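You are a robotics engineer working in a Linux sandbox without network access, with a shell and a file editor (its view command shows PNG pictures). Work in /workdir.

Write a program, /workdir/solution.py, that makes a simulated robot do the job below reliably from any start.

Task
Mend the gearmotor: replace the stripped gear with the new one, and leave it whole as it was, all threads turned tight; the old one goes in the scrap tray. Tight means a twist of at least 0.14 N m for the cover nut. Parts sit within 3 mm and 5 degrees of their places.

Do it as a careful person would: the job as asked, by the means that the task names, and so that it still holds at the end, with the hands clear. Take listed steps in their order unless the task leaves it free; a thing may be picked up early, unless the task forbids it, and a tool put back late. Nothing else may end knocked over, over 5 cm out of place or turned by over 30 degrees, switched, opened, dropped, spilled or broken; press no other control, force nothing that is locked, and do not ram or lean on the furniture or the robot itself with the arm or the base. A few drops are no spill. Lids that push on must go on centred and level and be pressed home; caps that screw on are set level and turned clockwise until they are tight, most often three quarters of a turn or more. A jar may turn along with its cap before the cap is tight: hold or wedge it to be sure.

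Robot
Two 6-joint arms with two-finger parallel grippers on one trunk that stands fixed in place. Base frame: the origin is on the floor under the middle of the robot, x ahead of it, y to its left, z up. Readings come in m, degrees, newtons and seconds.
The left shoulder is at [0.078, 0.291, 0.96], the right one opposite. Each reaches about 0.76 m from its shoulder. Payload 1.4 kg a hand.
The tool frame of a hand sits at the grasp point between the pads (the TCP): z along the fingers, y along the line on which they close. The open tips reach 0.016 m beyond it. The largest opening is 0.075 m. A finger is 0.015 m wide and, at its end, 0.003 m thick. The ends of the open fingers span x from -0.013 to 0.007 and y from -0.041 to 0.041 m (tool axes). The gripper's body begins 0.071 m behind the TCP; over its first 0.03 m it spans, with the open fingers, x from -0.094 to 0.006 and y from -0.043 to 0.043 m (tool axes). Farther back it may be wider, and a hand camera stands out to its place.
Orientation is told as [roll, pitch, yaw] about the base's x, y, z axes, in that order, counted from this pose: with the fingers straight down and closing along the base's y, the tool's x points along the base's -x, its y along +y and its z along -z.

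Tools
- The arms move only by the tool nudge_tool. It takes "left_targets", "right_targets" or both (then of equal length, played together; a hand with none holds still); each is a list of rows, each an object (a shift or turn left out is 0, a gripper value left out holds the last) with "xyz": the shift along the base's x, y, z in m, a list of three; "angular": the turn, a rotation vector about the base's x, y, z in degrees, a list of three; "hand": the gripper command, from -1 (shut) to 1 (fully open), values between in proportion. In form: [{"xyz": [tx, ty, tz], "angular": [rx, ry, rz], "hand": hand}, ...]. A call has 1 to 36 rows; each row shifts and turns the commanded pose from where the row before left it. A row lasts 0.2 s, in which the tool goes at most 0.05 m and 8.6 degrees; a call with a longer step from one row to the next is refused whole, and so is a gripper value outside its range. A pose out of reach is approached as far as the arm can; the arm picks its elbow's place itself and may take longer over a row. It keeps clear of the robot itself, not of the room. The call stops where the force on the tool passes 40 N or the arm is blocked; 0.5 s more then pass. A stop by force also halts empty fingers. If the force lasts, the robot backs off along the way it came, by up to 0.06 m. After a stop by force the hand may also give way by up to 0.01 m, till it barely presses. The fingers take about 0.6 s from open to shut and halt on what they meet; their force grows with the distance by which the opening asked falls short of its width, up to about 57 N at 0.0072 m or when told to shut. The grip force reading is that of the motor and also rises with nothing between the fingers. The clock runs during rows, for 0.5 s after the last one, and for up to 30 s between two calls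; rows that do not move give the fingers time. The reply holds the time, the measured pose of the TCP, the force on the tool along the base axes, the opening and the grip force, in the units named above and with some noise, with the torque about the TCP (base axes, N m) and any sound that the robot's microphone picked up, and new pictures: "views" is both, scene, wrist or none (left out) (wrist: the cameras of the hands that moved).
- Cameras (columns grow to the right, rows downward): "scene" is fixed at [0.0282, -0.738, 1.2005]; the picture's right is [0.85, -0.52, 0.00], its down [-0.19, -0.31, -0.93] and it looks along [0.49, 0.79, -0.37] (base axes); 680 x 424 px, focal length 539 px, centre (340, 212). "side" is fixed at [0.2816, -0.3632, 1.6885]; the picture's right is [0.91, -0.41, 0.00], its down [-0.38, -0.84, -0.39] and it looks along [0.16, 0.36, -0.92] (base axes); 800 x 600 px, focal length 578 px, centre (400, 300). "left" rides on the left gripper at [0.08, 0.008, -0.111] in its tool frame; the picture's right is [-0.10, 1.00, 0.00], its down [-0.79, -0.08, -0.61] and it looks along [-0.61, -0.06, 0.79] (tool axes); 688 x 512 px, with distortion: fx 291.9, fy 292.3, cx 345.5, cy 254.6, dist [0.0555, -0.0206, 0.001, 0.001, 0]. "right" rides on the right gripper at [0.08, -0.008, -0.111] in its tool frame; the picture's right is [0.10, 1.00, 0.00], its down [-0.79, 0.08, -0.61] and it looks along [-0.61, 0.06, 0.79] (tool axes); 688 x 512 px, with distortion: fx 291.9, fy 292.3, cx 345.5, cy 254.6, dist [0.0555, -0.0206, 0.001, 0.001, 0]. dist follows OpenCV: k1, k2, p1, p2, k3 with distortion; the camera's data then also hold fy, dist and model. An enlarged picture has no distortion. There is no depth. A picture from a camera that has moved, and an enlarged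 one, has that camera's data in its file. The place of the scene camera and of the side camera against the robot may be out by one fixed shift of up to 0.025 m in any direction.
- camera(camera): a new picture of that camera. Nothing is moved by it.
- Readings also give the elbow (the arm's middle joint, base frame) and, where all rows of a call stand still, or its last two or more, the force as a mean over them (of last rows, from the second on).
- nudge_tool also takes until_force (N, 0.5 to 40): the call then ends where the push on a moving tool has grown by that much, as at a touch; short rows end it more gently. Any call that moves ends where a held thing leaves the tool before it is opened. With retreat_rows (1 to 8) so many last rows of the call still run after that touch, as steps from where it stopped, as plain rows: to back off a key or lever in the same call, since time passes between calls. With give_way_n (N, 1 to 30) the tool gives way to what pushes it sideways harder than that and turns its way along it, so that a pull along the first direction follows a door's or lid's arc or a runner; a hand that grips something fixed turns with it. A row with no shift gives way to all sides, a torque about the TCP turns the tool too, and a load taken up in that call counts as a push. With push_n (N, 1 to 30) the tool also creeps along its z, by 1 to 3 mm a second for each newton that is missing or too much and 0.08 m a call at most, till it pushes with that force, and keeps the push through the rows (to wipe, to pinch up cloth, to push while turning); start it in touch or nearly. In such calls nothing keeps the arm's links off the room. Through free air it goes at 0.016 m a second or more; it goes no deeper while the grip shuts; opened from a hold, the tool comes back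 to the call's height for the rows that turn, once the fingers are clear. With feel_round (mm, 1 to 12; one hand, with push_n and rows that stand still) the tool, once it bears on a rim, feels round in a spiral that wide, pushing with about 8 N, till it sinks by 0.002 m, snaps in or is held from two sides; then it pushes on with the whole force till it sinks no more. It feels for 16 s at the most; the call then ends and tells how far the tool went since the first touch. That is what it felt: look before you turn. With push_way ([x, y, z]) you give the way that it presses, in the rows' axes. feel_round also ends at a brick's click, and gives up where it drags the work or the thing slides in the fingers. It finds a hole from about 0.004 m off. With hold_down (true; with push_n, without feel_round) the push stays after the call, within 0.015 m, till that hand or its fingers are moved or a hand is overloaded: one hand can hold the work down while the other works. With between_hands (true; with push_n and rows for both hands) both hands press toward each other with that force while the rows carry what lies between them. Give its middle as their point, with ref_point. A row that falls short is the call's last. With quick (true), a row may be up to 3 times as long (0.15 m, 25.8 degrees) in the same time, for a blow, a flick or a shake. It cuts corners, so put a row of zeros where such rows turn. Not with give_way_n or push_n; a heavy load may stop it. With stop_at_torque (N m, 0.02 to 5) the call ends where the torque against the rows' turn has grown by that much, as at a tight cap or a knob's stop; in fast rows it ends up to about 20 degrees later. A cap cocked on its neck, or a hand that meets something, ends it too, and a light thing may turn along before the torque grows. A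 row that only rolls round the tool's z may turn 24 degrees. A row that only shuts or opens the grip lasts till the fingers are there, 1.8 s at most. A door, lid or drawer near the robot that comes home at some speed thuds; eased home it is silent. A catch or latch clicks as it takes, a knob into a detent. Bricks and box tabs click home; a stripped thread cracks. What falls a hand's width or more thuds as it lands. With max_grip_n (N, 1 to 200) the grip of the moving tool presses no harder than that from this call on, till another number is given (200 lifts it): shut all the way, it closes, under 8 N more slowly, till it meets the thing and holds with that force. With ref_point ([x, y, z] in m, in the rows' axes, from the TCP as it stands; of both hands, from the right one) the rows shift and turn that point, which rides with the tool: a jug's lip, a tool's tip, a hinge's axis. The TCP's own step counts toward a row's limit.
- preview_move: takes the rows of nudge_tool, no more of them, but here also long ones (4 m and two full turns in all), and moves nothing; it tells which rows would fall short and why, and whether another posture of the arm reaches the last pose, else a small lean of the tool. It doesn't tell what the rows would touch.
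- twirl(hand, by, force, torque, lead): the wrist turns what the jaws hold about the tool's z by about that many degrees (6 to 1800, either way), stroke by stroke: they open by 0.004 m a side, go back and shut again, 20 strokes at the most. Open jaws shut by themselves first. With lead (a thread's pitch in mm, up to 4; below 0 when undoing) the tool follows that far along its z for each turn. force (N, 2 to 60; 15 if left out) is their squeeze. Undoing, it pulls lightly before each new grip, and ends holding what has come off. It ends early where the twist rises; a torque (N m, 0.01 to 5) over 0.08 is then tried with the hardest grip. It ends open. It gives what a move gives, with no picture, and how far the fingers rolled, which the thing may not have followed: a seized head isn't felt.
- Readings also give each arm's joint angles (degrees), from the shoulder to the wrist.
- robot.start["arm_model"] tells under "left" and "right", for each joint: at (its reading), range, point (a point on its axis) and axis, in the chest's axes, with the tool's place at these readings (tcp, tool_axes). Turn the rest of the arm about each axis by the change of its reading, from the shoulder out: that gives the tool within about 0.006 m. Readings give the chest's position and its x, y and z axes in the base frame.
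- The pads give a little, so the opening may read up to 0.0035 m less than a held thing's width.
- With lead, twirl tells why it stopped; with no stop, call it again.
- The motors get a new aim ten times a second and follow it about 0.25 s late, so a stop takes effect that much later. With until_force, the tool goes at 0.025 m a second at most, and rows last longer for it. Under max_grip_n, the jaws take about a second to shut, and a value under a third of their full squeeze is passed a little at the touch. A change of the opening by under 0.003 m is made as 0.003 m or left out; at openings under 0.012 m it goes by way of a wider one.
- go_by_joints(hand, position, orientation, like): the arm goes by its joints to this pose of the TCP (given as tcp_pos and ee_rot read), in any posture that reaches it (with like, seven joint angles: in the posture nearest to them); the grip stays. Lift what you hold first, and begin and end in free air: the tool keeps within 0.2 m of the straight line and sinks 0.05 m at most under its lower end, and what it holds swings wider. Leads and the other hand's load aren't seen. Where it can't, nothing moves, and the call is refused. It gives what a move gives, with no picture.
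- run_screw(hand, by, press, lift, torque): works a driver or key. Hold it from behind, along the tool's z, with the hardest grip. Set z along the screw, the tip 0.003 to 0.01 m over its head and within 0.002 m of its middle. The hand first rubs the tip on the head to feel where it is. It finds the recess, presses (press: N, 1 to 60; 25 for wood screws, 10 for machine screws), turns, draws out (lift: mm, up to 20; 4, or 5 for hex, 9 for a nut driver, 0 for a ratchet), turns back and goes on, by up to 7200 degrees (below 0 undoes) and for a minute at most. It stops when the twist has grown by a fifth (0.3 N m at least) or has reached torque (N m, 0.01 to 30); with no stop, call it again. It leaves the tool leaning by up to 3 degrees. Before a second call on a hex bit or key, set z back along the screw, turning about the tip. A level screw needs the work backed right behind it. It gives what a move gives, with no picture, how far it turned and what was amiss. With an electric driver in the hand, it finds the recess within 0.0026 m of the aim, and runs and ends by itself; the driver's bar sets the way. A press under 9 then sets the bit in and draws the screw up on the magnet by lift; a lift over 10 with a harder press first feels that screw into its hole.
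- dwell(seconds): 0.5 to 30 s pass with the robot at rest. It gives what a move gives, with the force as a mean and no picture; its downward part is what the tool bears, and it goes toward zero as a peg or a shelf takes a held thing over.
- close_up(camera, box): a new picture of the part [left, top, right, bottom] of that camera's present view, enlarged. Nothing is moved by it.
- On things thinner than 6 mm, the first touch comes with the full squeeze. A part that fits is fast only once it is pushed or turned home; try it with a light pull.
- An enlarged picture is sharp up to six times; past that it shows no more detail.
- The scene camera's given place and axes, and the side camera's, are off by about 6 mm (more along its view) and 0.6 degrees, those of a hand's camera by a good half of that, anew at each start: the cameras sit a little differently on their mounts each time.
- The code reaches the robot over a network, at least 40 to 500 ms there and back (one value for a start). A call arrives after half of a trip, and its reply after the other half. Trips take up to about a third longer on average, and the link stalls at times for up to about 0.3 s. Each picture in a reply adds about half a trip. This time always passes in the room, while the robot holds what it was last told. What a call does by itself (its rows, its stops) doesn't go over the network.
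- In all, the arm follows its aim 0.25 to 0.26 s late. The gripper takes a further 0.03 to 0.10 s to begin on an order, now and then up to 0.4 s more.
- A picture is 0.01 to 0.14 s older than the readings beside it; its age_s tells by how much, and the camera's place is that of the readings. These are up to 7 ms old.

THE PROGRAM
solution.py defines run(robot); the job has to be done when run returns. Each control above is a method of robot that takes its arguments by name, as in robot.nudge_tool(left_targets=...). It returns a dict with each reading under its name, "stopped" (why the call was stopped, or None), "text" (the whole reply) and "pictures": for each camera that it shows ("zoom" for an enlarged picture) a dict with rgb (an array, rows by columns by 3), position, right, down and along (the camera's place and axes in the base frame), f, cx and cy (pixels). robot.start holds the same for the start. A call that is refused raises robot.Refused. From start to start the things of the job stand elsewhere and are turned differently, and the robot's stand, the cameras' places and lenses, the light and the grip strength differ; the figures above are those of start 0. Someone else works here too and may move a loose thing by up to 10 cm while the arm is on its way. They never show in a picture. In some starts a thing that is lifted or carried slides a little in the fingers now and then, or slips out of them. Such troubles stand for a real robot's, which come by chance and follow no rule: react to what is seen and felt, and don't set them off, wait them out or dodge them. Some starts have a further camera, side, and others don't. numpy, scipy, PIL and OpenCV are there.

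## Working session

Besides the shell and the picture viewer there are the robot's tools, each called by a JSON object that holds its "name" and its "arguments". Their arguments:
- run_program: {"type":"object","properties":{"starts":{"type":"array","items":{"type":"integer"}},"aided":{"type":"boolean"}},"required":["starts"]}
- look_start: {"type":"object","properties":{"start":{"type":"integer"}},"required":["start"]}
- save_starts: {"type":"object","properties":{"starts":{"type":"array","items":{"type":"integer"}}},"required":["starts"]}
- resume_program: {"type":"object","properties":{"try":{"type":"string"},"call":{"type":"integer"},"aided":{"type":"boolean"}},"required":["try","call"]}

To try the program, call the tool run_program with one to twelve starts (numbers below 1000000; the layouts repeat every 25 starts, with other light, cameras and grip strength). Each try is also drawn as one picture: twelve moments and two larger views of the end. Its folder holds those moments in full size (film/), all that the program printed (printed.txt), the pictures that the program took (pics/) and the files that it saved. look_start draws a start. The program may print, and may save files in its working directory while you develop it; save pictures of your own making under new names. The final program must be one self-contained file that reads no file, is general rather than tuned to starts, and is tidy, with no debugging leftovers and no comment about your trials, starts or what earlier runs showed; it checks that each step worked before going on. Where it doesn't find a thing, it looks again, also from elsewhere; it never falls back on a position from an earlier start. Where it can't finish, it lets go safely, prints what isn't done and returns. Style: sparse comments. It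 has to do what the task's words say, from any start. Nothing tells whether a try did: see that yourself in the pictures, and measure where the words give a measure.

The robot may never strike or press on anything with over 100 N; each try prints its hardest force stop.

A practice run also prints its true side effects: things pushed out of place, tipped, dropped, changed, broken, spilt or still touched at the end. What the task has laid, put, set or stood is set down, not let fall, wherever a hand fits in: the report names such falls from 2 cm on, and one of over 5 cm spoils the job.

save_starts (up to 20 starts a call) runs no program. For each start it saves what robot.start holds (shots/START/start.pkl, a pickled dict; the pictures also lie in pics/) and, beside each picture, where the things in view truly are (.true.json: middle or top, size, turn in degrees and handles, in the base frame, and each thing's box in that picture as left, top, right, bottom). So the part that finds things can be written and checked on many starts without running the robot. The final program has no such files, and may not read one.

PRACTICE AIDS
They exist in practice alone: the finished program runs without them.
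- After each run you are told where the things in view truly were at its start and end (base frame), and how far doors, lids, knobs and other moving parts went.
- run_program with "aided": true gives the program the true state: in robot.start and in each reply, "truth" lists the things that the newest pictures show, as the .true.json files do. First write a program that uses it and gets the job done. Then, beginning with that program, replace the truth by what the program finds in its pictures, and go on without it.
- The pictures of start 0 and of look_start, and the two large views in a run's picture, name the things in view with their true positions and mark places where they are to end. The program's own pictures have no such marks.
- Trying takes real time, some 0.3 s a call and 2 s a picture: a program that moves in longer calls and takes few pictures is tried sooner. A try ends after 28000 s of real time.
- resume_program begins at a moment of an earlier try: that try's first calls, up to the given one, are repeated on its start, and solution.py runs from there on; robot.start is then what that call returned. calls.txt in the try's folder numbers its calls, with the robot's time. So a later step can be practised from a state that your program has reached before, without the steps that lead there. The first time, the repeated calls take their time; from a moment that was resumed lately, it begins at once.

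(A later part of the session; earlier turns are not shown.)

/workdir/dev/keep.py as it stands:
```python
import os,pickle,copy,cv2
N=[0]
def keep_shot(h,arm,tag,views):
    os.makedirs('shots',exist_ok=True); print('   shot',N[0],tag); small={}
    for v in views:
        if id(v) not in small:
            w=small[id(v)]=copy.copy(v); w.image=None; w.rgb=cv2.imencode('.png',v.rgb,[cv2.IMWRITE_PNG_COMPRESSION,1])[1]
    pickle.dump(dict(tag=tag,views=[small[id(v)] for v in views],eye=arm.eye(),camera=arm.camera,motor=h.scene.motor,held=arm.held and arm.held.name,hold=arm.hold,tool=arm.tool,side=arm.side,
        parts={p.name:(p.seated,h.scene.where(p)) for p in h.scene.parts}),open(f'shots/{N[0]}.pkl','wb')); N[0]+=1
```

```bash
cd /workdir; cat dev/scene.py
```

```text
from arm import *
# ---------------------------------------------------------------- the scene


def blobs(mask, least):
    _, _, stats, centres = cv2.connectedComponentsWithStats(mask.astype(np.uint8))
    return centres[1:][stats[1:, cv2.CC_STAT_AREA] >= least]


def motor_guesses(view, eye):
    """Poses of the closed motor in the camera, from its two nuts and the bush between them."""
    tint = looks(cv2.blur(view.image, (3, 3)))
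    spots = blobs((tint[..., 1] < -0.17) & (np.abs(tint[..., 0] - 0.07) < 0.16), 25)
    spots = on_level(eye, view.rays(spots), BENCH + 108)
    for a, b, c in itertools.permutations(spots[:24], 3):
        scale = 2 * POST / norm(c - a)
        if 0.75 < scale < 1.3 and norm(a + (c - a) * (POST + SHAFT) / (2 * POST) - b) < 12:
            top = eye[:3, 3] + scale * ((a + c) / 2 - eye[:3, 3])
            yield inv(eye) @ pose(top - 109 * Z, rot(Z * yaw_of(c - a)))


class Scene:
    """The motor, the parts and a map of the bench."""

    CELL = 4.0

    def __init__(self):
        self.motor, self.frame = None, frame_solids()
        self.frame_points = np.vstack([solid.rim() for solid in self.frame])
        self.nuts, self.cover, self.tray = [nut('first nut', -POST), nut('second nut', POST)], cover(), tray()
        self.old, self.new = gear('stripped gear', BROWN, 0, 19.0), gear('new gear', WHITE, 0, 19.25)
        self.gears = [gear('black gear', BLACK, 1, 19.9), gear('blue gear', BLUE, 2, 20.7),
                      gear('gold gear', BRASS, 3, 21.5, 14.0), gear('output gear', STEEL, 4, 22.3)]
        self.new.seated = False
        self.parts = [*self.nuts, self.cover, self.old, self.new, *self.gears, self.tray]
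        x, y = np.meshgrid(np.arange(40, 900, self.CELL), np.arange(-800, 800, self.CELL), indexing='ij')
        self.cells = np.dstack([x, y, np.full(x.shape, BENCH)])
        self.mat, self.low = np.zeros(x.shape, bool), np.zeros(x.shape, bool)
        self.terrain = np.zeros((0, 3))

    @property
    def back(self):
        return self.motor[:3, 1] * np.sign(self.motor[:3, 1] @ self.motor[:3, 3])

    def where(self, part):
        return shifted(self.motor @ part.home, Z * part.rise) if part.seated else part.T

    def bodies(self, motor, eye, but=None):
        """The parts in a camera's frame, given the motor's pose in it."""
        seated = [(p.solids, motor @ shifted(p.home, Z * p.rise)) for p in self.parts if p.seated and p is not but]
        return seated + [(p.solids, inv(eye) @ p.T) for p in self.parts if not p.seated and p.T is not None and p is not but]

    def fit_motor(self, arm, views, prior, spread):
        hand, eye = arm.in_view(views[0]), arm.eye(views[0])
        T, info, met = track(views, self.frame, prior, spread, lambda T: hand + self.bodies(T, eye))
        return T, info, met.mean()

    def anchor(self, arm, views):
        """Find the motor in an arm's views without knowing where it is."""
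        spread = np.diag([5.0] * 3 + [4.0, 3.0, 2.0]) ** 2
        spread = pose_spread(spread, 100 * Z)
        fits = [(*self.fit_motor(arm, [view], guess, spread), view) for view in views for guess in motor_guesses(view, arm.eye(view))]
        fits = [fit for fit in fits if fit[2] > 0.6]
        if not fits:
            return False
        T, info, met, view = max(fits, key=lambda fit: fit[2])
        if self.motor is None:
            eye = arm.eye(view)
            seen = eye @ T
            level = swing(seen[:3, 2], Z)
            centre = eye[:3, 3] + level @ (seen[:3, 3] - eye[:3, 3])
            self.motor = pose([*centre[:2], BENCH], level @ seen[:3, :3])
        arm.forget(view)
        arm.learn(view, self.motor, T, info)
        return True

    def fix(self, arm, views):
        """Correct the arm's errors by the motor, where enough of it shows."""
        view = views[0]
        arm.forget(view)
        prior = inv(arm.eye(view)) @ self.motor
        if view.inside(view.project(apply(prior, self.frame_points))).mean() < 0.2:
            return False
        before = arm.truth(view.q)  # dev
        for wider in (1, 9):
            spread = wider * arm.spread(view, self.motor)
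            T, info, met = self.fit_motor(arm, views, prior, spread)
            jump = untwist(inv(prior) @ T)
            good = met > 0.52 + 0.02 * wider and jump @ np.linalg.solve(spread, jump) < 100
            if good:
                arm.doubt = arm.doubt * np.sqrt(wider)
                arm.learn(view, self.motor, T, info - np.linalg.inv(spread) + 1e-4 * np.eye(6))
                break
        print('   fix', arm.side, good, 'wide' * (wider > 1), round(met, 2), 'maha', round(jump @ np.linalg.solve(spread, jump), 1), 'dtool', arm.truth(view.q)[:3, 3] - before[:3, 3], turn_of(arm.truth(view.q)[:3, :3] @ before[:3, :3].T), view.q.round())  # dev
        LOG.append(dict(side=arm.side, q=view.q, T=T, info=info - np.linalg.inv(spread), met=met, camera=arm.camera, motor=self.motor, held=arm.held and arm.held.name, force=arm.force))  # dev
        return good

    # The loose parts

    def around(self, arm, view, part=None):
        """All known bodies but one in a view's frame."""
        eye = arm.eye(view)
        motor = inv(eye) @ self.motor
        return arm.in_view(view, part) + [(self.frame, motor)] + self.bodies(motor, eye, part)

    def sight(self, arm, views, part, guess, spread):
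        """Fit a part to views near a guess. Returns how well its edges and colour bear it out (0..1), and its pose."""
        view, eye, others = views[0], arm.eye(views[0]), self.around(arm, views[0], part)
        spread = np.diag(np.array(spread, float) * [1, 1, 1, 1, 1, 1 if part.radius > 50 else 0.001]) ** 2
        T, _, met = track(views, part.solids, inv(eye) @ guess, spread, lambda T: others)
        outline = view.project(apply(T, part.points))
        pixels = np.linspace(np.maximum(outline.min(0), 0), np.minimum(outline.max(0), view.size - 1), 40).T
        pixels = np.dstack(np.meshgrid(*pixels)).reshape(-1, 2)
        depth, stuff = cast([(part.solids, T)], np.zeros(3), view.rays(pixels))
        shows = (stuff == part.stuff) & (depth < cast(others, np.zeros(3), view.rays(pixels))[0])
        colour = view.sample(pixels[None], view.likeness(part.stuff))[0, shows].sum() / max(shows.sum(), 30)
        # The part's size in the picture tells its distance only to about a hundredth.
        ray = eye[:3, :3] @ T[:3, 3]
        doubt = ((0.02 if part.radius > 50 else 0.008) * ray[2]) ** 2
        T = shifted(eye @ T, ray / ray[2] * (guess - eye @ T)[2, 3] * doubt / (doubt + spread[2, 2]))
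        print('   sight', part.name, 'met', round(met.min(), 2), 'colour', round(colour, 2), 'd', untwist(inv(guess) @ T))  # dev
        return met.min() * (colour > 0.45), T

    def patches(self, arm, view, part, level=0.0):
        """Poses on a level where a view shows a patch of the part's colour and size, each with a mark up to 1."""
        pixels = np.dstack(np.meshgrid(np.arange(1.5, view.size[0], 4), np.arange(1.5, view.size[1], 4)))
        depth, stuff = (a.reshape(pixels.shape[:2]) for a in cast(self.around(arm, view, part), np.zeros(3), view.rays(pixels.reshape(-1, 2))))
        akin = [STEEL, WHITE] if part.stuff in (STEEL, WHITE) else [BRASS, BROWN] if part.stuff in (BRASS, BROWN) else [part.stuff]
        depth = np.where(np.isin(stuff, akin), 1.0, np.minimum(depth, 5000)).astype(np.float32)
        seen = apply(inv(arm.eye(view)), self.cells + Z * (level + part.middle))
        pixel = view.project(seen)
        shows = view.inside(pixel) & (view.sample(pixel / 4 - 0.4, cv2.erode(depth, np.ones((2, 2)))) > norm(seen, axis=-1) - 15)
        shows &= seen[..., 2] > 0.5 * norm(seen, axis=-1)
        like = view.sample(pixel, view.likeness(part.stuff)) * shows
        local, behind = np.abs(apply(inv(self.motor), self.cells)), (self.cells - self.motor[:3, 3]) @ self.back
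        allowed = (local[..., 0] < 135) & (local[..., 1] < (35 if level else 60))
        allowed |= (level == 0) & (self.gaps(self.mat | self.low) < min(part.radius, 50) + 16) & (norm(local, axis=-1) < 560) & (behind < 200)
        found, size = [], int(part.radius / self.CELL) + 5
        for turn in range(0, 360 if part is self.cover else 180, 10) if part.radius > 50 else (0,):
            corners = (rot(Z * turn) @ part.points.T).T[:, 1::-1] / self.CELL + size
            foot = cv2.fillConvexPoly(np.zeros((2 * size + 1,) * 2, np.float32), cv2.convexHull(np.rint(corners).astype(np.int32)), 1)
            ring = cv2.dilate(foot, np.ones((9, 9))) - cv2.dilate(foot, np.ones((3, 3)))
            inner, outer = ([cv2.filter2D(a.astype(np.float32), -1, k / k.sum()) for a in (like, shows)] for k in (foot, ring))
            mark = allowed * (inner[0] / (0.75 * inner[1] + 0.25) - outer[0] / (outer[1] + 0.1))
            peaks = np.argwhere((mark > 0.25) & (mark == cv2.dilate(mark, np.ones((size, size)))))
            found += [(mark[i, j], pose(self.cells[i, j] + Z * level, rot(Z * turn))) for i, j in peaks]
        return sorted(found, key=lambda patch: -patch[0])

    # The bench

    def chart(self, view, eye):
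        """Mark the cells of the bench that show bare in a view."""
        seen = apply(inv(eye), self.cells)
        pixel = view.project(seen)
        bare = cv2.erode(cv2.morphologyEx(view.mat().astype(np.uint8), cv2.MORPH_CLOSE, np.ones((3, 3))), np.ones((3, 3)))
        self.mat |= (view.sample(pixel, bare.astype(np.float32)) > 0.5) & view.inside(pixel) & (seen[..., 2] > 0.5 * norm(seen, axis=-1))

    def still_bare(self, arm, view, cells):
        """Whether nothing has come to lie on these cells; what has is taken off the chart."""
        seen = apply(inv(arm.eye(view)), self.cells[cells])
        pixel = view.project(seen)
        shows = view.inside(pixel, 4) & (cast(self.around(arm, view), np.zeros(3), unit(seen))[0] > norm(seen, axis=1))
        covered = shows & (view.sample(pixel[None], view.mat().astype(np.float32))[0] < 0.5)
        print('   bare', shows.mean().round(2), covered.sum(), 'of', len(covered))  # dev
        if covered.sum() < max(8, 0.08 * shows.sum()):
            return True
        self.mat[cells] &= ~covered
        return False

    def footprint(self, part, T, margin=0.0):
        cells = np.rint((apply(T, part.points)[:, 1::-1] - self.cells[0, 0, 1::-1]) / self.CELL).astype(np.int32)
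        return self.gaps(cv2.fillConvexPoly(np.zeros(self.mat.shape, np.uint8), cv2.convexHull(cells), 1) > 0) <= margin

    def gaps(self, free):
        return self.CELL * cv2.distanceTransform((~free).astype(np.uint8), cv2.DIST_L2, 5)

    def raise_terrain(self):
        """What isn't bare bench or a known thing counts as a heap that gets higher toward its middle."""
        local = apply(inv(self.motor), self.cells)
        behind = (self.cells - self.motor[:3, 3]) @ self.back
        known = (np.abs(local[..., 0]) < 136) & (np.abs(behind) < 50) | self.low
        hull = cv2.fillConvexPoly(np.zeros(self.mat.shape, np.uint8), cv2.convexHull(cv2.findNonZero(self.mat.astype(np.uint8))), 1)
        free = self.mat | known | (cv2.erode(hull, np.ones((5, 5))) == 0) & (behind < 0)
        gap = self.gaps(free)
        count, label = cv2.connectedComponents((~free).astype(np.uint8))
        deep = np.array([gap[label == k].max(initial=0) for k in range(count)])[label] > 45
        height = np.where(deep, np.minimum(1.5 * gap + 5, 280), np.minimum(gap + 2, 22))
        keep = ~free & (gap < 200) & ((gap < 40) | (np.indices(gap.shape) % 2 == 0).all(0))
        stand = [[x, y, BENCH + 95] for x in (130, 165) for y in range(-450, 451, 10)]
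        self.terrain = np.vstack([(self.cells + height[..., None] * Z)[keep], stand])

    def obstacles(self, near, but=()):
        things = [apply(self.where(p), p.points) for p in self.parts if p not in but and self.where(p) is not None]
        points = np.vstack([self.terrain, apply(self.motor, self.frame_points), *things])
        return points[norm(points[:, :2] - near[:2], axis=1) < 200]


LOG = []  # dev
```

```bash
cd /workdir; cat dev/hands.py
```

```text
from scene import *
# ---------------------------------------------------------------- handling

CRUISE = BENCH + 128
LOOKOUTS = ((-38, 330), (-15, 400, 215), (15, 330), (50, 270), (25, 250))


def turned(T, heading):
    """The pose of a round part, spun about its own axis to a heading."""
    return pose(T[:3, 3], swing(Z, T[:3, 2]) @ rot(Z * heading))


class Hands:
    """Moving the arms about, and finding, taking and setting down parts. A hold is a part's pose in the hand."""

    def __init__(self, robot):
        self.robot, self.scene = robot, Scene()
        self.arms, self.busy = [Arm(robot, 'left'), Arm(robot, 'right')], None

    def st(self, arm, tag):  # dev
        P = apply(inv(self.scene.motor), arm.tips if arm.held is None else arm.load[:3, 3]) if self.scene.motor is not None else ''  # dev
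        print(f'{arm.reply["time"]:7.1f}', arm.side[0], tag, P, 'w', round(arm.width, 1), 'F', arm.force, 'T', arm.torque, arm.reply.get('sound') or '')  # dev

    @property
    def ready(self):
        return [arm for arm in self.arms if arm.anchored]

    def lookout(self, arm, azimuth, reach=290.0, height=245.0, pitch=8.0):
        azimuth *= np.sign(arm.chain.base[1])
        return hand_at(arm.chain.base * [1, 1, 0] + rot(Z * azimuth) @ [reach, 0, BENCH + height], azimuth, pitch)

    def aloft(self, arm, T):
        """The pose, raised till the fingers and their load pass over the motor."""
        lowest = apply(T, TIP)[2] if arm.held is None else (T @ arm.hold)[2, 3]
        return shifted(T, Z * max(0.0, CRUISE - lowest))

    def use(self, arm):
        """Only one arm is at work; the other one waits at its last lookout."""
        if self.busy not in (None, arm):
            self.travel(self.busy, self.lookout(self.busy, *LOOKOUTS[-1]), 200, exact=False)
        self.busy = arm

    def travel(self, arm, T, speed=150.0, opening=None, exact=True):
        """Go up, over and down to a pose."""
        start, (T, *last) = arm.tool, arm.glide(T) if exact else [T]
        if norm((T - start)[:2, 3]) < 8 and norm(turn_of(T[:3, :3] @ start[:3, :3].T)) < 8:
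            steps = arm.line(start, T, speed / 2)
        else:
            up, over = self.aloft(arm, start), self.aloft(arm, T)
            steps = arm.line(start, up, speed / 2) + [up] * int(up[2, 3] > start[2, 3] + 5) + arm.sweep(up, over, speed)
            if over[2, 3] > T[2, 3] + 1:
                steps += [over] + arm.line(over, T, speed / 2)
        if opening is not None:
            steps[len(steps) // 2] = (steps[len(steps) // 2], opening)
        arm.follow(steps + last, rest=int(not exact))
        arm.trim()

    # Choosing how to hold

    def holds(self, part):
        return [inv(hand_at(Z * (part.height + 5 * np.sin(np.radians(pitch))), heading, pitch))
                for pitch in (0, 10, 20, 30, 40) for heading in ((0, 180) if part is self.scene.cover else (0,))]

    def way(self, arm, part, T, hold):
        """The best turn for a part at T in this hold, with a mark that is negative if it won't do."""
        scene, facing = self.scene, yaw_of(self.scene.back)
        points, best = None, (-9.0, T)
        for G in [T] if part is scene.cover else [turned(T, facing + turn) for turn in range(-165, 181, 15)]:
            H = G @ inv(hold)
            high = shifted(H, Z * max(0.0, CRUISE - T[2, 3]))
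            slack = min(arm.slack(H), arm.slack(high) + 5)
            if slack < 1:
                continue
            points = scene.obstacles(T[:3, 3], [part]) if points is None else points
            clear = min(hand_clearance(H, part.width + 11, points), hand_clearance(high, part.width + 11, points) - 5)
            eye = (shifted(H, 15 * Z) @ arm.camera)[:3, 3]
            sights = apply(T, part.points[::4]) - eye
            hidden = np.mean(cast([(scene.frame, scene.motor)], eye, unit(sights))[0] < norm(sights, axis=1) - 3)
            askance = abs(wrap(yaw_of(-H[:3, 0]) - facing)) / 300 + angle_between(H[:3, 2], -Z) / 200
            mark = min(slack / 16, 1) + min(clear / 8, 1) - askance - hidden / 2
            best = max(best, (mark if clear > 1 else min(mark, 0) + clear - 1.5, G), key=lambda way: way[0])
        return best

    def stroke(self, arm, nut, hold, margin=4.0):
        """The longest range of headings through which a nut can be turned on its stud."""
        T = self.scene.motor @ nut.home
        points, runs = self.scene.obstacles(T[:3, 3], self.scene.nuts + [self.scene.cover]), [[0]]
        headings = yaw_of(T[:3, 3] - arm.chain.base) + np.arange(-140, 141, 5)
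        poses = [turned(T, heading) @ inv(hold) for heading in headings]
        good = [min(arm.slack(H), arm.slack(shifted(H, 25 * Z)) + 5) > margin and hand_clearance(H, 30, points) > 5 for H in poses]
        runs += [[heading for _, heading in run] for fine, run in itertools.groupby(zip(good, headings), lambda pair: pair[0]) if fine]
        run = max(runs, key=len)
        return run[0], run[-1]

    def mark(self, arm, part, T, hold):
        if part in self.scene.nuts and T[2, 3] > BENCH + POST_TOP:
            low, high = self.stroke(arm, part, hold, 9.0)
            return (high - low - 30 - 1.5 * angle_between(hold[2, :3], -Z)) / 100
        return self.way(arm, part, T, hold)[0]

    def choose(self, part, places, arms=None):
        """The mark, arm and hold that serve best at all the places."""
        options = [(min(self.mark(arm, part, T, hold) for T in places), arm, hold) for arm in arms or self.ready for hold in self.holds(part)]
        print('   choose', part.name, ' '.join(f'{a.side[0]}{angle_between(h[2, :3], -Z):.0f}:{m:.2f}' for m, a, h in options if m > -0.3))  # dev
        return max(options, key=lambda option: option[0] + 0.15 * (option[1] is self.busy and option[0] > 0))

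    def spot(self, part, holds, near):
        """A free place on the bench that each (arm, hold) can serve, or None."""
        scene = self.scene
        taken = ~scene.mat
        for other in scene.parts:
            for T in (other.berth, None if other.seated else other.T):
                if T is not None and other is not part:
                    taken = taken | scene.footprint(other, T)
        room = scene.gaps(taken)
        long = part is scene.cover
        cells = scene.cells[::3, ::3][room[::3, ::3] > (14 if long else part.radius) + 20]
        cost = norm(cells[:, :2] - near[:2], axis=1) + 2 * np.maximum(0, (cells - scene.motor[:3, 3]) @ scene.back)
        best = (np.inf, None)
        for k in np.argsort(cost)[:1500]:
            for turn in (0, -30, 30, -60, 60, 90) if long else (0,):
                T = pose(cells[k], rot(Z * turn) @ scene.motor[:3, :3])
                price = cost[k] + abs(turn)
                if price > best[0]:
                    continue
                under = np.rint((apply(T, part.points)[:, :2] - scene.cells[0, 0, :2]) / scene.CELL).astype(int)
                if room[tuple(np.clip(under, 0, np.array(room.shape) - 1).T)].min() > 16:
                    mark = min(self.way(arm, part, T, hold)[0] for arm, hold in holds)
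                    if mark > 0:
                        best = min(best, (price + 250 * (2 - mark), T), key=lambda spot: spot[0])
            if cost[k] + 40 > best[0]:
                break
        return best[1]

    # Looking

    def close_view(self, arm, part, T):
        middle = apply(T, Z * part.middle)
        return arm.look(middle, np.clip(norm(middle - arm.eye()[:3, 3]) / np.clip(6 * part.radius - 15, 55, 115), 1.3, 4))

    def look(self, arm, part, T, tag=''):
        """A close and a whole view of a part's place. They also correct the arm by the motor."""
        views = [arm.look(), self.close_view(arm, part, T)]
        self.scene.fix(arm, views)
        self.shot(arm, tag + ' ' + part.name, views)  # dev
        return views if part.radius > 50 else views[::-1]

    def shot(self, arm, tag, views):  # dev
        keep_shot(self, arm, tag, views)  # dev

    def check_place(self, arm, part, spread):
        """See that a part is where it is thought to be, and correct that."""
        scene = self.scene
        mark, T = scene.sight(arm, self.look(arm, part, scene.where(part), 'over'), part, scene.where(part), spread)
        if mark < 0.42:
            part.decoys.append(scene.where(part)[:3, 3])
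            raise Trouble(f'the {part.name} is not where it was')
        part.T = T

    def check_hold(self, arm):
        """See how the part lies in the fingers."""
        part = arm.held
        views = self.look(arm, part, arm.load, 'held')
        for spread in ((2, 2, 1.5, 1, 1, 2), (0.2 * part.radius + 2, 3, 4, 6, 8, 3)):
            mark, T = self.scene.sight(arm, views, part, arm.load, spread)
            if mark > 0.42:
                arm.hold = inv(arm.tool) @ T
                return
        raise Trouble(f'the {part.name} has shifted in the fingers')

    def spy(self, arm, view, part, present=False):
        """The mark and pose of the best likeness of a loose part in a view. A present view can be enlarged."""
        scene = self.scene
        patches = scene.patches(arm, view, part)[:3]
        if present and part is not scene.tray:
            patches += scene.patches(arm, view, part, DECK)[:1]
        spread = (12, 12, 1.5, 1, 1, 8) if part is scene.tray else (4, 4, 3, 5, 5, 5)
        fits = [scene.sight(arm, [self.close_view(arm, part, T), view] if present and part.radius < 50 else [view], part, T, spread)
                for _, T in patches if sum(norm(T[:3, 3] - decoy) < 12 for decoy in part.decoys) < 2]
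        return max(fits, key=lambda fit: fit[0], default=(0.0, None))

    def vantage(self, point):
        """An arm and a pose from which its camera looks down on a point as steeply as it can, or None."""
        options = []
        for arm, turn, lean in itertools.product(self.ready, (0, -40, 40, -75, 75), (8, 25)):
            out = rot(Z * yaw_of(point - arm.chain.base))
            R = out @ rot(-Y * lean) @ hand_turn(turn, 0)
            for short in range(-60, 300, 30):
                eye = np.r_[point[:2], BENCH + 300] - out @ (X * short + rot(Z * turn) @ X * 90)
                T = pose(eye - R @ arm.camera[:3, 3], R)
                column, row = arm.whole.project(apply(inv(T @ arm.camera), point)) / arm.whole.size
                if abs(column - 0.5) < 0.35 and 0.14 < row < 0.4 and arm.slack(T) > 2 and hand_clearance(T, 75, self.scene.obstacles(T[:3, 3])) > 20:
                    options.append((norm((eye - point)[:2]) + abs(turn) / 4 + 50 * (arm is not self.busy), arm, T))
        return min(options, key=lambda option: option[0])[1:] if options else None

    def inspect(self, point):
        """Look down on a point, and bring the chart up to date. Returns the arm and its view, or None."""
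        vantage = self.vantage(point)
        if vantage is None:
            return None
        arm, T = vantage
        self.use(arm)
        self.travel(arm, T, 200, exact=False)
        view = arm.look()
        self.scene.fix(arm, [view])
        self.scene.chart(view, arm.eye(view))
        self.scene.raise_terrain()
        self.shot(arm, 'search new gear', [view, view])  # dev
        return arm, view

    def find(self, part):
        """Search for a part, from where it was last seen outward."""
        scene = self.scene
        last = scene.motor[:3, 3] + 70 * scene.back if part.last is None else part.last[:3, 3]
        points = [apply(scene.motor, X * u) + behind * scene.back for u in range(-260, 521, 130) for behind in (70, -110, -240)]
        for point in [last] + sorted(points, key=lambda point: norm(point - last)):
            seen = self.inspect(point)
            if seen is None:
                continue
            mark, T = self.spy(*seen, part, True)
            if part.home is not None and part.last is not None and norm((part.last - scene.motor @ part.home)[:2, 3]) < 12:
                part.rise = THREAD_START * (part in scene.nuts)
                home = shifted(scene.motor @ part.home, Z * part.rise)
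                if scene.sight(seen[0], [self.close_view(seen[0], part, home), seen[1]], part, home, (0.5,) * 6)[0] > max(mark, 0.55):
                    part.seated = True
                    return
            if mark > 0.55:
                self.locate(part, T)
                return
        raise Lost(f'the {part.name} is nowhere to be seen')

    def locate(self, part, T):
        part.square = part is self.scene.tray or angle_between(T[:3, 2], Z) < 4 and T[2, 3] < BENCH + 3
        part.T = pose([*T[:2, 3], BENCH], rot(Z * yaw_of(T[:3, 0]))) if part.square else T
        self.scene.low |= self.scene.footprint(part, T, 8)
        self.scene.raise_terrain()
        print('   found', part.name, apply(inv(self.scene.motor), T[:3, 3]), 'tilt', round(angle_between(T[:3, 2], Z), 1))  # dev

    def survey(self):
        """Find the motor, the new gear and the tray, calibrate the arms and chart the bench."""
        scene, views = self.scene, {arm: [] for arm in self.arms}
        for arm in self.arms:
            arm.go(shifted(arm.tool, Z * max(0.0, BENCH + 220 - arm.tips[2])), 100)
            self.travel(arm, self.lookout(arm, *LOOKOUTS[-1]), 200, 75, exact=False)
        for arm in self.arms:
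            close = []
            for lookout in LOOKOUTS:
                self.travel(arm, self.lookout(arm, *lookout), 220, exact=False)
                views[arm].append(arm.look())
                close.append(arm.look(apply(arm.tool, 8 * Z), 2.6))
            arm.calibrate(close)
            scene.anchor(arm, views[arm])
            print('   anchor', arm.side, arm.anchored, arm.camera[:3, 3])  # dev
        for (turn, reach, pitch), arm in itertools.product(((0, 400, 38), (10, 460, 32), (25, 380, 30), (-15, 340, 42)), self.arms):
            if not arm.anchored:
                azimuth = -30 if scene.motor is None else yaw_of(scene.motor[:3, 3] - arm.chain.base) * np.sign(arm.chain.base[1])
                self.use(arm)
                self.travel(arm, self.lookout(arm, max(azimuth + turn, -55), reach, 225, pitch), 200, exact=False)
                views[arm].append(arm.look())
                scene.anchor(arm, views[arm][-1:])
                print('   anchor', arm.side, arm.anchored)  # dev
        if scene.motor is None:
            raise Lost('the gearmotor is nowhere to be seen')
        seen = [(arm, view) for arm in self.ready for view in views[arm]]
        for arm, view in seen:
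            scene.fix(arm, [view])
        for arm, view in seen:
            scene.chart(view, arm.eye(view))
        scene.raise_terrain()
        print('motor', scene.motor[:3, 3], yaw_of(scene.motor[:3, 0]))  # dev
        seen += filter(None, [self.inspect(apply(scene.motor, X * u) + 70 * scene.back) for u in (-60, 60)])
        for part in (scene.tray, scene.new):
            mark, T = max((self.spy(arm, view, part) for arm, view in seen), key=lambda patch: patch[0])
            if mark > 0.55:
                self.locate(part, T)
            else:
                self.find(part)

    # Taking and setting down

    def take(self, arm, part, hold):
        scene = self.scene
        G = self.way(arm, part, scene.where(part), hold)[1]
        self.use(arm)
        self.travel(arm, self.aloft(arm, shifted(G @ inv(hold), 25 * Z)), opening=part.width + 11, exact=False)

        def grasp(height):
            T = scene.where(part)
            return shifted(T if part is scene.cover else turned(T, yaw_of(G[:3, 0])), Z * height) @ inv(hold)

        if part.seated:
            scene.fix(arm, [arm.look()])
            arm.place(grasp(20), 9, 80)
            self.look(arm, part, scene.where(part), 'over')
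        else:
            self.check_place(arm, part, (5, 5, 2, 1, 1, 4))
            arm.place(grasp(20), 9, 80)
            self.check_place(arm, part, (3, 3, 1.5, 1, 1, 2))
        arm.place(grasp(0))
        self.st(arm, 'at ' + part.name)  # dev
        arm.follow([0.0])
        self.st(arm, 'gripped')  # dev
        self.lift(arm, part, grasp(0) @ hold)

    def confirm(self, arm, part):
        """Shut fingers that don't hold the part leave its place in doubt."""
        if not arm.grips(part):
            part.last, part.T, part.seated = self.scene.where(part), None, False
            raise Trouble(f'the fingers missed the {part.name}')

    def lift(self, arm, part, T):
        """Raise the gripped part from its pose, straight up while it is on a pin."""
        self.confirm(arm, part)
        arm.held, arm.hold = part, inv(arm.tool) @ T
        guided, part.seated, part.T, part.rise, part.decoys = part.seated, False, None, 0.0, []
        start = arm.tool
        if guided:
            arm.go(shifted(start, Z * (part.entry + 5)), 25)
            self.st(arm, 'drawn')  # dev
        arm.go(self.aloft(arm, start), 60)

    def hover(self, arm, T):
        """Carry the load to over a pose, and look."""
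        self.travel(arm, self.aloft(arm, self.way(arm, arm.held, T, arm.hold)[1] @ inv(arm.hold)), exact=False)
        view = arm.look()
        self.scene.fix(arm, [view])
        self.shot(arm, 'hover ' + arm.held.name, [view, view])  # dev
        return view

    def set_down(self, arm, T):
        """Lower the load till what lies under it takes it over."""
        part = arm.held
        G = self.way(arm, part, T, arm.hold)[1]
        self.travel(arm, shifted(G, 8 * Z) @ inv(arm.hold))
        for depth in (5, 9, 13, 17):
            arm.go(shifted(G, -depth * Z) @ inv(arm.hold), 20)
            self.st(arm, f'down {depth}')  # dev
            if arm.load[2, 3] > G[2, 3] - depth + 2:
                break
        part.T, part.square, part.berth = pose([*arm.load[:2, 3], G[2, 3]], G[:3, :3]), True, None
        arm.open(part.width + 11)
        arm.go(shifted(arm.tool, 30 * Z))

    def put_aside(self, arm, holds, near):
        """Set the load on a free place."""
        part, scene = arm.held, self.scene
        for _ in range(4):
            T, part.berth = self.spot(part, holds, near) if part.berth is None else part.berth, None
            if T is None:
                raise Trouble(f'there is no free place for the {part.name}')
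            if scene.still_bare(arm, self.hover(arm, T), scene.footprint(part, T, 8)):
                break
        self.set_down(arm, T)


from keep import keep_shot  # dev
```

```bash
cd /workdir; cat dev/job.py dev/full.py dev/keep.py; cat dev/exp19.py; cat dev/lg.sh dev/use.sh
```

```text
from hands import *
# ---------------------------------------------------------------- the job

NUT_OPENING = 29.0
TIGHT = 0.22  # N m beyond the wrist's own friction


def spiral(radius, pitch=1.0, step=0.9):
    points, angle = [], 4.0
    while pitch * angle < 2 * np.pi * radius:
        r = pitch * angle / (2 * np.pi)
        points.append(rot(Z * np.degrees(angle)) @ X * r)
        angle += min(step / r, 1.0)
    return points


class Job(Hands):
    """Fitting parts, turning nuts, and the order of it all."""

    def mount(self, arm):
        """Thread the held gear or cover onto its pin and lower it onto its seat."""
        part, scene = arm.held, self.scene
        G, entry = self.way(arm, part, scene.motor @ part.home, arm.hold)[1], part.entry

        def at(height, aside=0.0, turn=0.0):
            return shifted(G, Z * height + aside) @ pose(part.bore, rot(Z * turn)) @ pose(-part.bore) @ inv(arm.hold)

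        def height():
            return (apply(arm.load, part.bore) - G[:3, 3])[2]

        def waggle(level, swings):
            """Press to under a level, turning to and fro ever more, till the part sinks that far."""
            for by in swings:
                turns = by * np.sin(np.linspace(0, 2 * np.pi, 20 * bool(by)))
                arm.follow(arm.line(arm.tool, at(level), 20) + [at(level, 0, turn) for turn in turns] + [at(level - 3)])
                self.st(arm, f'waggle {level:.1f} by {by}: {height():.1f}')  # dev
                if height() < level + (0.5 if level > 0 else 5):
                    return
            raise Trouble(f'the {part.name} would not go down')

        self.travel(arm, at(entry + 11))
        for radius in (0, 3, 4, 4, 5):
            if radius > 3:
                arm.place(at(entry + 9), 9)
            if radius != 3:
                self.check_hold(arm)
            steps = arm.glide(at(entry - 0.5), 4.5)
            arm.follow(arm.line(arm.tool, steps[0], 50) + steps[1:] + [at(entry - 3), at(entry - 5), at(entry - 7)])
            self.st(arm, f'pushed {height() - entry:.1f}')  # dev
            if radius and height() > entry - 3.5:
                arm.follow([at(entry - 4.5, aside) for aside in spiral(radius)] + [at(entry - 4.5), at(entry - 7)])
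                self.st(arm, f'spiral {height() - entry:.1f}')  # dev
            if height() < entry - 3.5:
                break
            if not radius:  # the touch tells the part's true height, and so its distance from the camera
                sight = arm.hold[:3, 3] - arm.camera[:3, 3]
                arm.hold = shifted(arm.hold, sight * 0.7 * np.clip(entry - height(), -3, 3) / (arm.tool[2, :3] @ sight))
        else:
            raise Trouble(f'the {part.name} would not go onto its pin')
        if part is scene.cover:
            waggle(STUD_TOP - POST_TOP - 4, (0, 1, 2, 3))
        waggle(-1, (0, 0.5, 1) if part is scene.cover else (0, 6, 12))
        part.seated = True
        arm.open(part.width + 11)
        arm.go(shifted(arm.tool, 22 * Z))
        self.scene.sight(arm, self.look(arm, part, scene.where(part), 'seated'), part, scene.where(part), (1, 1, 2, 1, 1, 1))  # dev

    # Nuts

    def at_nut(self, nut, hold, heading, rise):
        return shifted(turned(self.scene.motor @ nut.home, heading), Z * rise) @ inv(hold)

    def arc(self, arm, nut, hold, end, rise, lead=0.0, step=20.0):
        """Steps round a stud, from the hand's present heading to another one."""
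        out = yaw_of(arm.tips - arm.chain.base)
        by = end - out - wrap(yaw_of((arm.tool @ hold)[:3, 0]) - out)
        share = np.linspace(0, 1, int(abs(by) / step) + 2)[1:]
        share = 0.75 * share + 0.125 * (1 - np.cos(np.pi * share))
        return [self.at_nut(nut, hold, end - (1 - s) * by, rise + lead * s * by / 360) for s in share]

    def circle(self, arm, nut, hold, rise, ends):
        """Come over a stud and look at the motor from the middle and both ends of the stroke."""
        self.use(arm)
        self.travel(arm, self.at_nut(nut, hold, np.mean(self.stroke(arm, nut, hold)), rise), exact=False,
                    opening=NUT_OPENING if arm.held is None else None)
        self.scene.fix(arm, [arm.look()])
        for end in ends:
            arm.follow(self.arc(arm, nut, hold, self.stroke(arm, nut, hold)[end], rise), quick=True)
            self.scene.fix(arm, [arm.look()])
        low, high = self.stroke(arm, nut, hold)
        print('   stroke', arm.side, round(angle_between(hold[2, :3], -Z)), round(low), round(high))  # dev
        if high - low < 40:
            raise Trouble(f'the {nut.name} is out of reach')
        return low, high

    def regrip(self, arm, nut, hold, heading):
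        steps = self.arc(arm, nut, hold, heading, nut.rise)
        arm.follow([NUT_OPENING] + steps + [shifted(steps[-1], 0.2 * Z), 0.0], quick=True, rest=0)
        self.confirm(arm, nut)

    def comes_off(self, arm, nut, hold, heading):
        """Pull lightly on the gripped nut."""
        raised = self.at_nut(nut, hold, heading, nut.rise + 15)
        arm.go(raised, 45)
        self.st(arm, f'pulled, short by {arm.miss(raised)[2]:.1f}')  # dev
        self.confirm(arm, nut)
        if arm.miss(raised)[2] < 5.5:
            return True
        arm.go(self.at_nut(nut, hold, heading, nut.rise), 75, rest=0)
        return False

    def unscrew(self, arm, nut, hold):
        low, high = self.circle(arm, nut, hold, 25, (1, 0))
        arm.place(self.at_nut(nut, hold, low, nut.rise))
        for _ in range(int(3600 / (high - low))):
            self.regrip(arm, nut, hold, low)
            arm.follow(self.arc(arm, nut, hold, high, nut.rise, THREAD), quick=True, rest=0)
            nut.rise = min(nut.rise + THREAD * (high - low) / 360, THREAD_START)
            self.st(arm, f'rise {nut.rise:.2f}')  # dev
            if nut.rise > THREAD_START - THREAD and self.comes_off(arm, nut, hold, high):
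                nut.seated = False
                return self.lift(arm, nut, arm.tool @ hold)
        raise Trouble(f'the {nut.name} would not come off')

    def start_nut(self, arm):
        """Set the held nut on its stud and turn it till the thread holds it."""
        nut = arm.held
        low, high = self.circle(arm, nut, arm.hold, nut.entry + 13, (0,))
        for radius in (0, 2.5, 3, 4):
            steps = self.arc(arm, nut, arm.hold, high, nut.entry + 11)
            arm.follow(steps + arm.glide(steps[-1])[1:], quick=True, rest=0)
            self.check_hold(arm)
            steps = arm.glide(self.at_nut(nut, arm.hold, high, nut.entry - 0.5), 4.5)
            steps += [shifted(steps[-1], -depth * Z) for depth in (2.5, 4.5, 6)]
            steps += [shifted(steps[-1], aside) for aside in spiral(radius)] + steps[-1:]
            arm.follow(arm.line(arm.tool, steps[0], 50) + steps[1:])
            self.st(arm, f'pushed {radius}')  # dev
            arm.follow(self.arc(arm, nut, arm.hold, low, nut.entry - 6.5, step=15), quick=True)
            self.st(arm, 'turned')  # dev
            nut.rise = THREAD_START - THREAD * (high - low) / 360
            if not self.comes_off(arm, nut, arm.hold, low):
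                nut.seated, arm.held = True, None
                return low, high
        raise Trouble(f'the {nut.name} would not take its thread')

    def run_down(self, arm, nut, hold, low, high):
        """Turn a started nut down, stroke by stroke, till it is tight."""
        for _ in range(int(4000 / (high - low))):
            self.regrip(arm, nut, hold, high)
            steps = self.arc(arm, nut, hold, low, nut.rise - 0.5, THREAD, 20 if nut.rise > 1.5 else 12)
            try:
                arm.follow(steps, quick=True, rest=0, stop_at_torque=0.1)
                nut.rise, resists = max(nut.rise - THREAD * (high - low) / 360, -0.5), arm.torque[2] > 0.15
            except Trouble:
                resists = True
            self.st(arm, f'rise {nut.rise:.2f} {resists}')  # dev
            if (resists or nut.rise <= -0.5) and self.nip(arm, nut, hold, low, min(high, (low + high) / 2 + 45)):
                arm.open(NUT_OPENING)
                arm.go(shifted(arm.tool, 25 * Z))
                self.scene.sight(arm, self.look(arm, nut, self.scene.motor @ nut.home, 'tight'), nut, self.scene.motor @ nut.home, (0.3, 0.3, 3, 0.5, 0.5, 1))  # dev
                nut.rise = 0.0
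                return
        raise Trouble(f'the {nut.name} would not come tight')

    def nip(self, arm, nut, hold, low, high):
        """Turn the nut on in small steps, weighing the twist against that of the empty hand. Tells if it got tight."""
        def creep(heading):
            arm.follow([self.at_nut(nut, hold, heading + left, nut.rise) for left in (2.5, 0)], rest=2)
            return arm.torque[2]

        arm.open(NUT_OPENING)
        arm.follow(self.arc(arm, nut, hold, high, nut.rise), quick=True, rest=0)
        idle, twists = np.mean([creep(high - step) for step in (5, 10, 15)]), []
        arm.follow([0.0], rest=0)
        for heading in np.arange(high - 20, low - 1, -5):
            twists.append(creep(heading) - idle)
            self.st(arm, f'   nip {heading:.0f} idle {idle:.2f} twist {twists[-1]:.2f}')  # dev
            if not arm.grips(nut) or len(twists) > 3 and max(twists) < 0.07:
                return False
            if len(twists) > 1 and np.mean(twists[-2:]) > TIGHT:
                return True
        return sum(twist > 0.8 * TIGHT for twist in twists) > 3

    # The steps. Each can be begun again from wherever its part has got to.

    def grab(self, arm, part, hold):
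        (self.unscrew if part.seated and part in self.scene.nuts else self.take)(arm, part, hold)

    def best(self, part, T):
        mark, arm, hold = self.choose(part, [T])
        if mark <= 0:
            raise Trouble(f'the {part.name} can\'t be reached')
        return arm, hold

    def stage(self, part, goal):
        """Set a part on a free place from which it can be taken to a goal."""
        def merit(pair):
            (mark, arm, _), (next_mark, next_arm, _) = pair
            return mark + next_mark + 0.6 * (arm is next_arm) + 0.2 * (arm is self.busy)

        options = [[self.choose(part, [T], [arm]) for arm in self.ready] for T in (self.scene.where(part), goal)]
        for first, second in sorted(itertools.product(*options), key=merit, reverse=True):
            holds = [first[1:], second[1:]]
            berth = self.spot(part, holds, goal[:3, 3]) if min(first[0], second[0]) > 0 else None
            if berth is not None:
                part.berth = berth
                self.grab(first[1], part, first[2])
                return self.put_aside(first[1], holds, goal[:3, 3])
        raise Trouble(f'the {part.name} can\'t be brought within reach')

    def fetch(self, part, goal):
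        """Take a part in a hold that also serves at the goal."""
        mark, arm, hold = self.choose(part, [self.scene.where(part), goal])
        if not part.square or mark < max(0.01, self.choose(part, [goal])[0] / 2):
            self.stage(part, goal)
            _, arm, hold = self.choose(part, [part.T, goal])
        self.take(arm, part, hold)
        return arm, hold

    def remove(self, part):
        if part.seated or not part.square:
            self.stage(part, self.scene.motor @ part.home)

    def scrap(self, part):
        scene, tray = self.scene, self.scene.tray
        if tray.T is None:
            self.find(tray)
        arm, _ = self.fetch(part, shifted(tray.T, 4 * Z))
        for _ in range(2):
            mark, T = self.spy(arm, self.hover(arm, shifted(tray.T, 4 * Z)), tray)
            print('   tray', round(mark, 2), None if T is None else untwist(inv(tray.T) @ T))  # dev
            if mark < 0.42:
                tray.last, tray.T = tray.T, None
                raise Trouble('the scrap tray is not where it was')
            moved = norm((T - tray.T)[:3, 3])
            self.locate(tray, T)
            if moved < 20:
                break
        if self.way(arm, part, shifted(tray.T, 4 * Z), arm.hold)[0] <= 0:
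            raise Trouble('the scrap tray is out of reach')
        self.set_down(arm, shifted(tray.T, 4 * Z))
        if abs(part.T[2, 3] - arm.tips[2] + 30 + part.height) > 8:
            raise Trouble(f'the {part.name} did not reach the floor of the tray')
        scene.sight(arm, self.look(arm, part, part.T, 'scrapped'), part, part.T, (3, 3, 2, 1, 1, 1))  # dev

    def refit(self, part):
        if not part.seated:
            self.mount(self.fetch(part, self.scene.motor @ part.home)[0])

    def fasten(self, nut):
        home = self.scene.motor @ nut.home
        if nut.seated:
            arm, hold = self.best(nut, home)
            low, high = self.circle(arm, nut, hold, 25, (0, 1))
            arm.place(self.at_nut(nut, hold, high, nut.rise))
        else:
            arm, hold = self.fetch(nut, home)
            low, high = self.start_nut(arm)
        self.run_down(arm, nut, hold, low, high)

    def recover(self, part):
        """Get the hand clear after a mishap, and the part into a known place."""
        arm = self.busy
        if arm.held is not None and not arm.grips(part):
            part.last, arm.held = arm.load, None
        if arm.held is None:
            if part.T is not None and not part.seated:
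                part.last, part.T = part.T, None
            arm.open(max(arm.width, part.width + 11))
        arm.go(self.aloft(arm, shifted(arm.tool, 20 * Z)), 40)
        if arm.held is not None:
            self.put_aside(arm, [(arm, arm.hold)], arm.load[:3, 3])
        if self.scene.where(part) is None:
            self.find(part)

    def insist(self, step, part):
        print(f'== {step.__name__} {part.name} at {self.busy and self.busy.reply["time"]}')  # dev
        for attempt in range(8):
            try:
                if attempt:
                    self.recover(part)
                return step(part)
            except Trouble as trouble:
                print(f'Trouble: {trouble}.')
        raise Lost(f'the {part.name} could not be dealt with')

    def plan(self):
        scene = self.scene
        steps = [(self.remove, part) for part in (*scene.nuts, scene.cover, *scene.gears[::-1])] + [(self.scrap, scene.old)]
        return steps + [(self.refit, part) for part in (scene.new, *scene.gears, scene.cover)] + [(self.fasten, nut) for nut in scene.nuts]

    def prepare(self):
        scene, home = self.scene, self.scene.cover.home
        self.survey()
        # Keep room for the long cover, and a place where the hands can pass a gear to each other.
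        scene.cover.berth = self.spot(scene.cover, [self.best(scene.cover, scene.motor @ home)], scene.motor[:3, 3])
        scene.old.berth = self.spot(scene.old, [(arm, self.holds(scene.old)[2]) for arm in self.ready], scene.motor[:3, 3])

    def withdraw(self):
        """Set down whatever is held, and take the hand away."""
        arm = self.busy
        if arm is not None:
            if arm.held is not None and arm.grips(arm.held):
                self.put_aside(arm, [(arm, arm.hold)], arm.load[:3, 3])
            arm.open(max(arm.width, NUT_OPENING))
            self.use(None)


def run(robot):
    job = Job(robot)
    todo = job.plan()
    try:
        job.prepare()
        while todo:
            job.insist(*todo[0])
            todo.pop(0)
    except (Lost, Trouble, robot.Refused) as trouble:
        print(f'Stopped: {trouble}. Not done:', ', '.join(f'{step.__name__} the {part.name}' for step, part in todo))
    try:
        job.withdraw()
    except (Trouble, robot.Refused) as trouble:
        print(f'The hand is not clear: {trouble}.')
"""Runs the job with logs, and saves the state after each step so that a try can be resumed."""
import job
from job import *
import pickle,traceback,time,os,json
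np.set_printoptions(suppress=True,linewidth=220,precision=2,legacy='1.25')
class Counted:
    def __init__(s,robot,n=0): s.robot,s.n,s.start,s.Refused=robot,n,robot.start,robot.Refused
    def __getattr__(s,k):
        f=getattr(s.robot,k)
        def g(**a): s.n+=1; return f(**a)
        return g
def dump(h,name):
    keep=[(a.robot,a.reply) for a in h.arms]; r=h.robot; h.robot=None; w=[a.whole.image for a in h.arms]; cells=h.scene.cells; h.scene.cells=None
    for a in h.arms: a.robot=a.reply=a.whole.image=None
    pickle.dump(h,open(name,'wb'))
    for a,(x,y),im in zip(h.arms,keep,w): a.robot,a.reply,a.whole.image=x,y,im
    h.robot=r; h.scene.cells=cells
def restore(robot,path):
    o=pickle.load(open('/workdir/runs/'+path,'rb')); h=Job.__new__(Job); h.robot=robot; sc=h.scene=Scene(); h.arms=[]; h.busy=None
    for k in('motor','mat','low','terrain'): setattr(sc,k,getattr(o.scene,k))
    P={p.name:p for p in sc.parts}
    for p in o.scene.parts:
        for k in('seated','T','last','berth','rise','square','decoys'): setattr(P[p.name],k,getattr(p,k))
    for b in o.arms:
        a=Arm.__new__(Arm); a.__dict__.update(b.__dict__); a.robot=robot; a.note(robot.start); a.held=b.held and P[b.held.name]; h.arms.append(a)
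        if b is o.busy: h.busy=a
    return h
def dump_shots():
    pickle.dump(dict(log=LOG),open('log.pkl','wb'))
def run(robot,state=None,first=0,last=99):
    robot=Counted(robot); t0=time.time()
    h=Job(robot) if state is None else restore(robot,state); todo=h.plan()
    try:
        if state is None: h.prepare()
        for k in range(first,min(last+1,len(todo))):
            dump(h,f'state{k}.pkl'); print(f'STEP {k} call {robot.n} real {time.time()-t0:.0f}',flush=True)
            h.insist(*todo[k])
        print('DONE')
    except Exception: traceback.print_exc(file=__import__('sys').stdout)
    try: h.withdraw()
    except Exception: traceback.print_exc(file=__import__('sys').stdout)
    dump_shots()
    print('\n'*3+'.'*1500)
import os,pickle,copy,cv2
N=[0]
def keep_shot(h,arm,tag,views):
    os.makedirs('shots',exist_ok=True); print('   shot',N[0],tag); small={}
    for v in views:
        if id(v) not in small:
            w=small[id(v)]=copy.copy(v); w.image=None; w.rgb=cv2.imencode('.png',v.rgb,[cv2.IMWRITE_PNG_COMPRESSION,1])[1]
    pickle.dump(dict(tag=tag,views=[small[id(v)] for v in views],eye=arm.eye(),camera=arm.camera,motor=h.scene.motor,held=arm.held and arm.held.name,hold=arm.hold,tool=arm.tool,side=arm.side,
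        parts={p.name:(p.seated,h.scene.where(p)) for p in h.scene.parts}),open(f'shots/{N[0]}.pkl','wb')); N[0]+=1
import full
from full import *
import io,contextlib,re
def run(robot):
    t=robot.start['left_tcp_pos']; 
    s=int(re.search(r'start(\d+)',os.getcwd()).group(1))
    h=restore(robot,f'028_start{s}/state0.pkl'); sc=h.scene; h.busy=None; M=inv(sc.motor)
    try:
        for a in h.arms:
            a.command=a.reading.copy(); a.go(shifted(a.tool,Z*max(0,BENCH+220-a.tips[2])),100); h.travel(a,h.lookout(a,*LOOKOUTS[-1]),200,exact=False)
        opts=[(h.choose(n,[sc.where(n)]),n) for n in sc.nuts]
        (m,r,hold),nut=min(opts,key=lambda o:o[0][0])
        low,high=h.stroke(r,nut,hold); mid=(low+high)/2
        h.travel(r,h.at_nut(nut,hold,mid,25),exact=False); sc.fix(r,[r.look()])
        rep=robot.camera(camera=r.side); print([k for k in rep])
        def see(tag):
            keep=r.error.copy(),r.doubt.copy(),r.fixed_at; t0=r.tool; J=np.array(r.reply[r.side+'_joint angles'] if r.side+'_joint angles' in r.reply else [0])
            v=r.look(); 
            with contextlib.redirect_stdout(io.StringIO()):
                r.doubt=r.doubt+np.diag(r.DOUBT**2)*np.r_[np.zeros(12),np.ones(6)*40]; ok=sc.fix(r,[v])
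            d=r.error[12:]-keep[0][12:]; t1=r.tool
            r.error,r.doubt,r.fixed_at=keep
            moved=untwist(inv(r.reading@r.mount)@v.T)
            print(f'{r.reply["time"]:6.1f}',tag,ok,'q',r.q.round(1),'lag',(r.chain.joints(r.command)-r.q).round(1),'err',d.round(1),'dtool',(t1-t0)[:3,3].round(1),'moved',moved.round(1),'F',r.force)
        r.mount=Arm(robot,r.side).camera
        for quick in (True,True,False):
          for tag,b in (('high',high),('low ',low),('mid ',mid),('low ',low),('high',high),('mid ',mid)):
            r.follow(h.arc(r,nut,hold,b,25),quick=quick); see(tag+str(int(quick)))
            if tag!='mid ': r.follow([],rest=3); see('  rest')
    except Exception: traceback.print_exc(file=__import__('sys').stdout)
    print('\n'*3+'.'*1500)
#!/bin/bash
# usage: lg.sh run from to [all]
f=/workdir/runs/$1/printed.txt
sed -n "/^STEP $2 /,/^STEP $3 /p" $f | grep -v 'sight .* met 0\.[0-3]' | { if [ "$4" = all ]; then cat; else grep -v '^   \(fix\|shot\|choose\|bare\)'; fi; } | grep -v ' rise [0-9.]* \(False \)\?\[' | sed 's/ T \[\([^]]*\)\]/ T[\1]/; s/  */ /g; s/"[a-z]* joints allow[^"]*", //' | cut -c1-${W:-200} | grep -v '^\.\.\.'
#!/bin/bash
cat > /workdir/solution.py <<EOT
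import sys
sys.path.insert(0,'/workdir/dev')
from $1 import run
EOT
```

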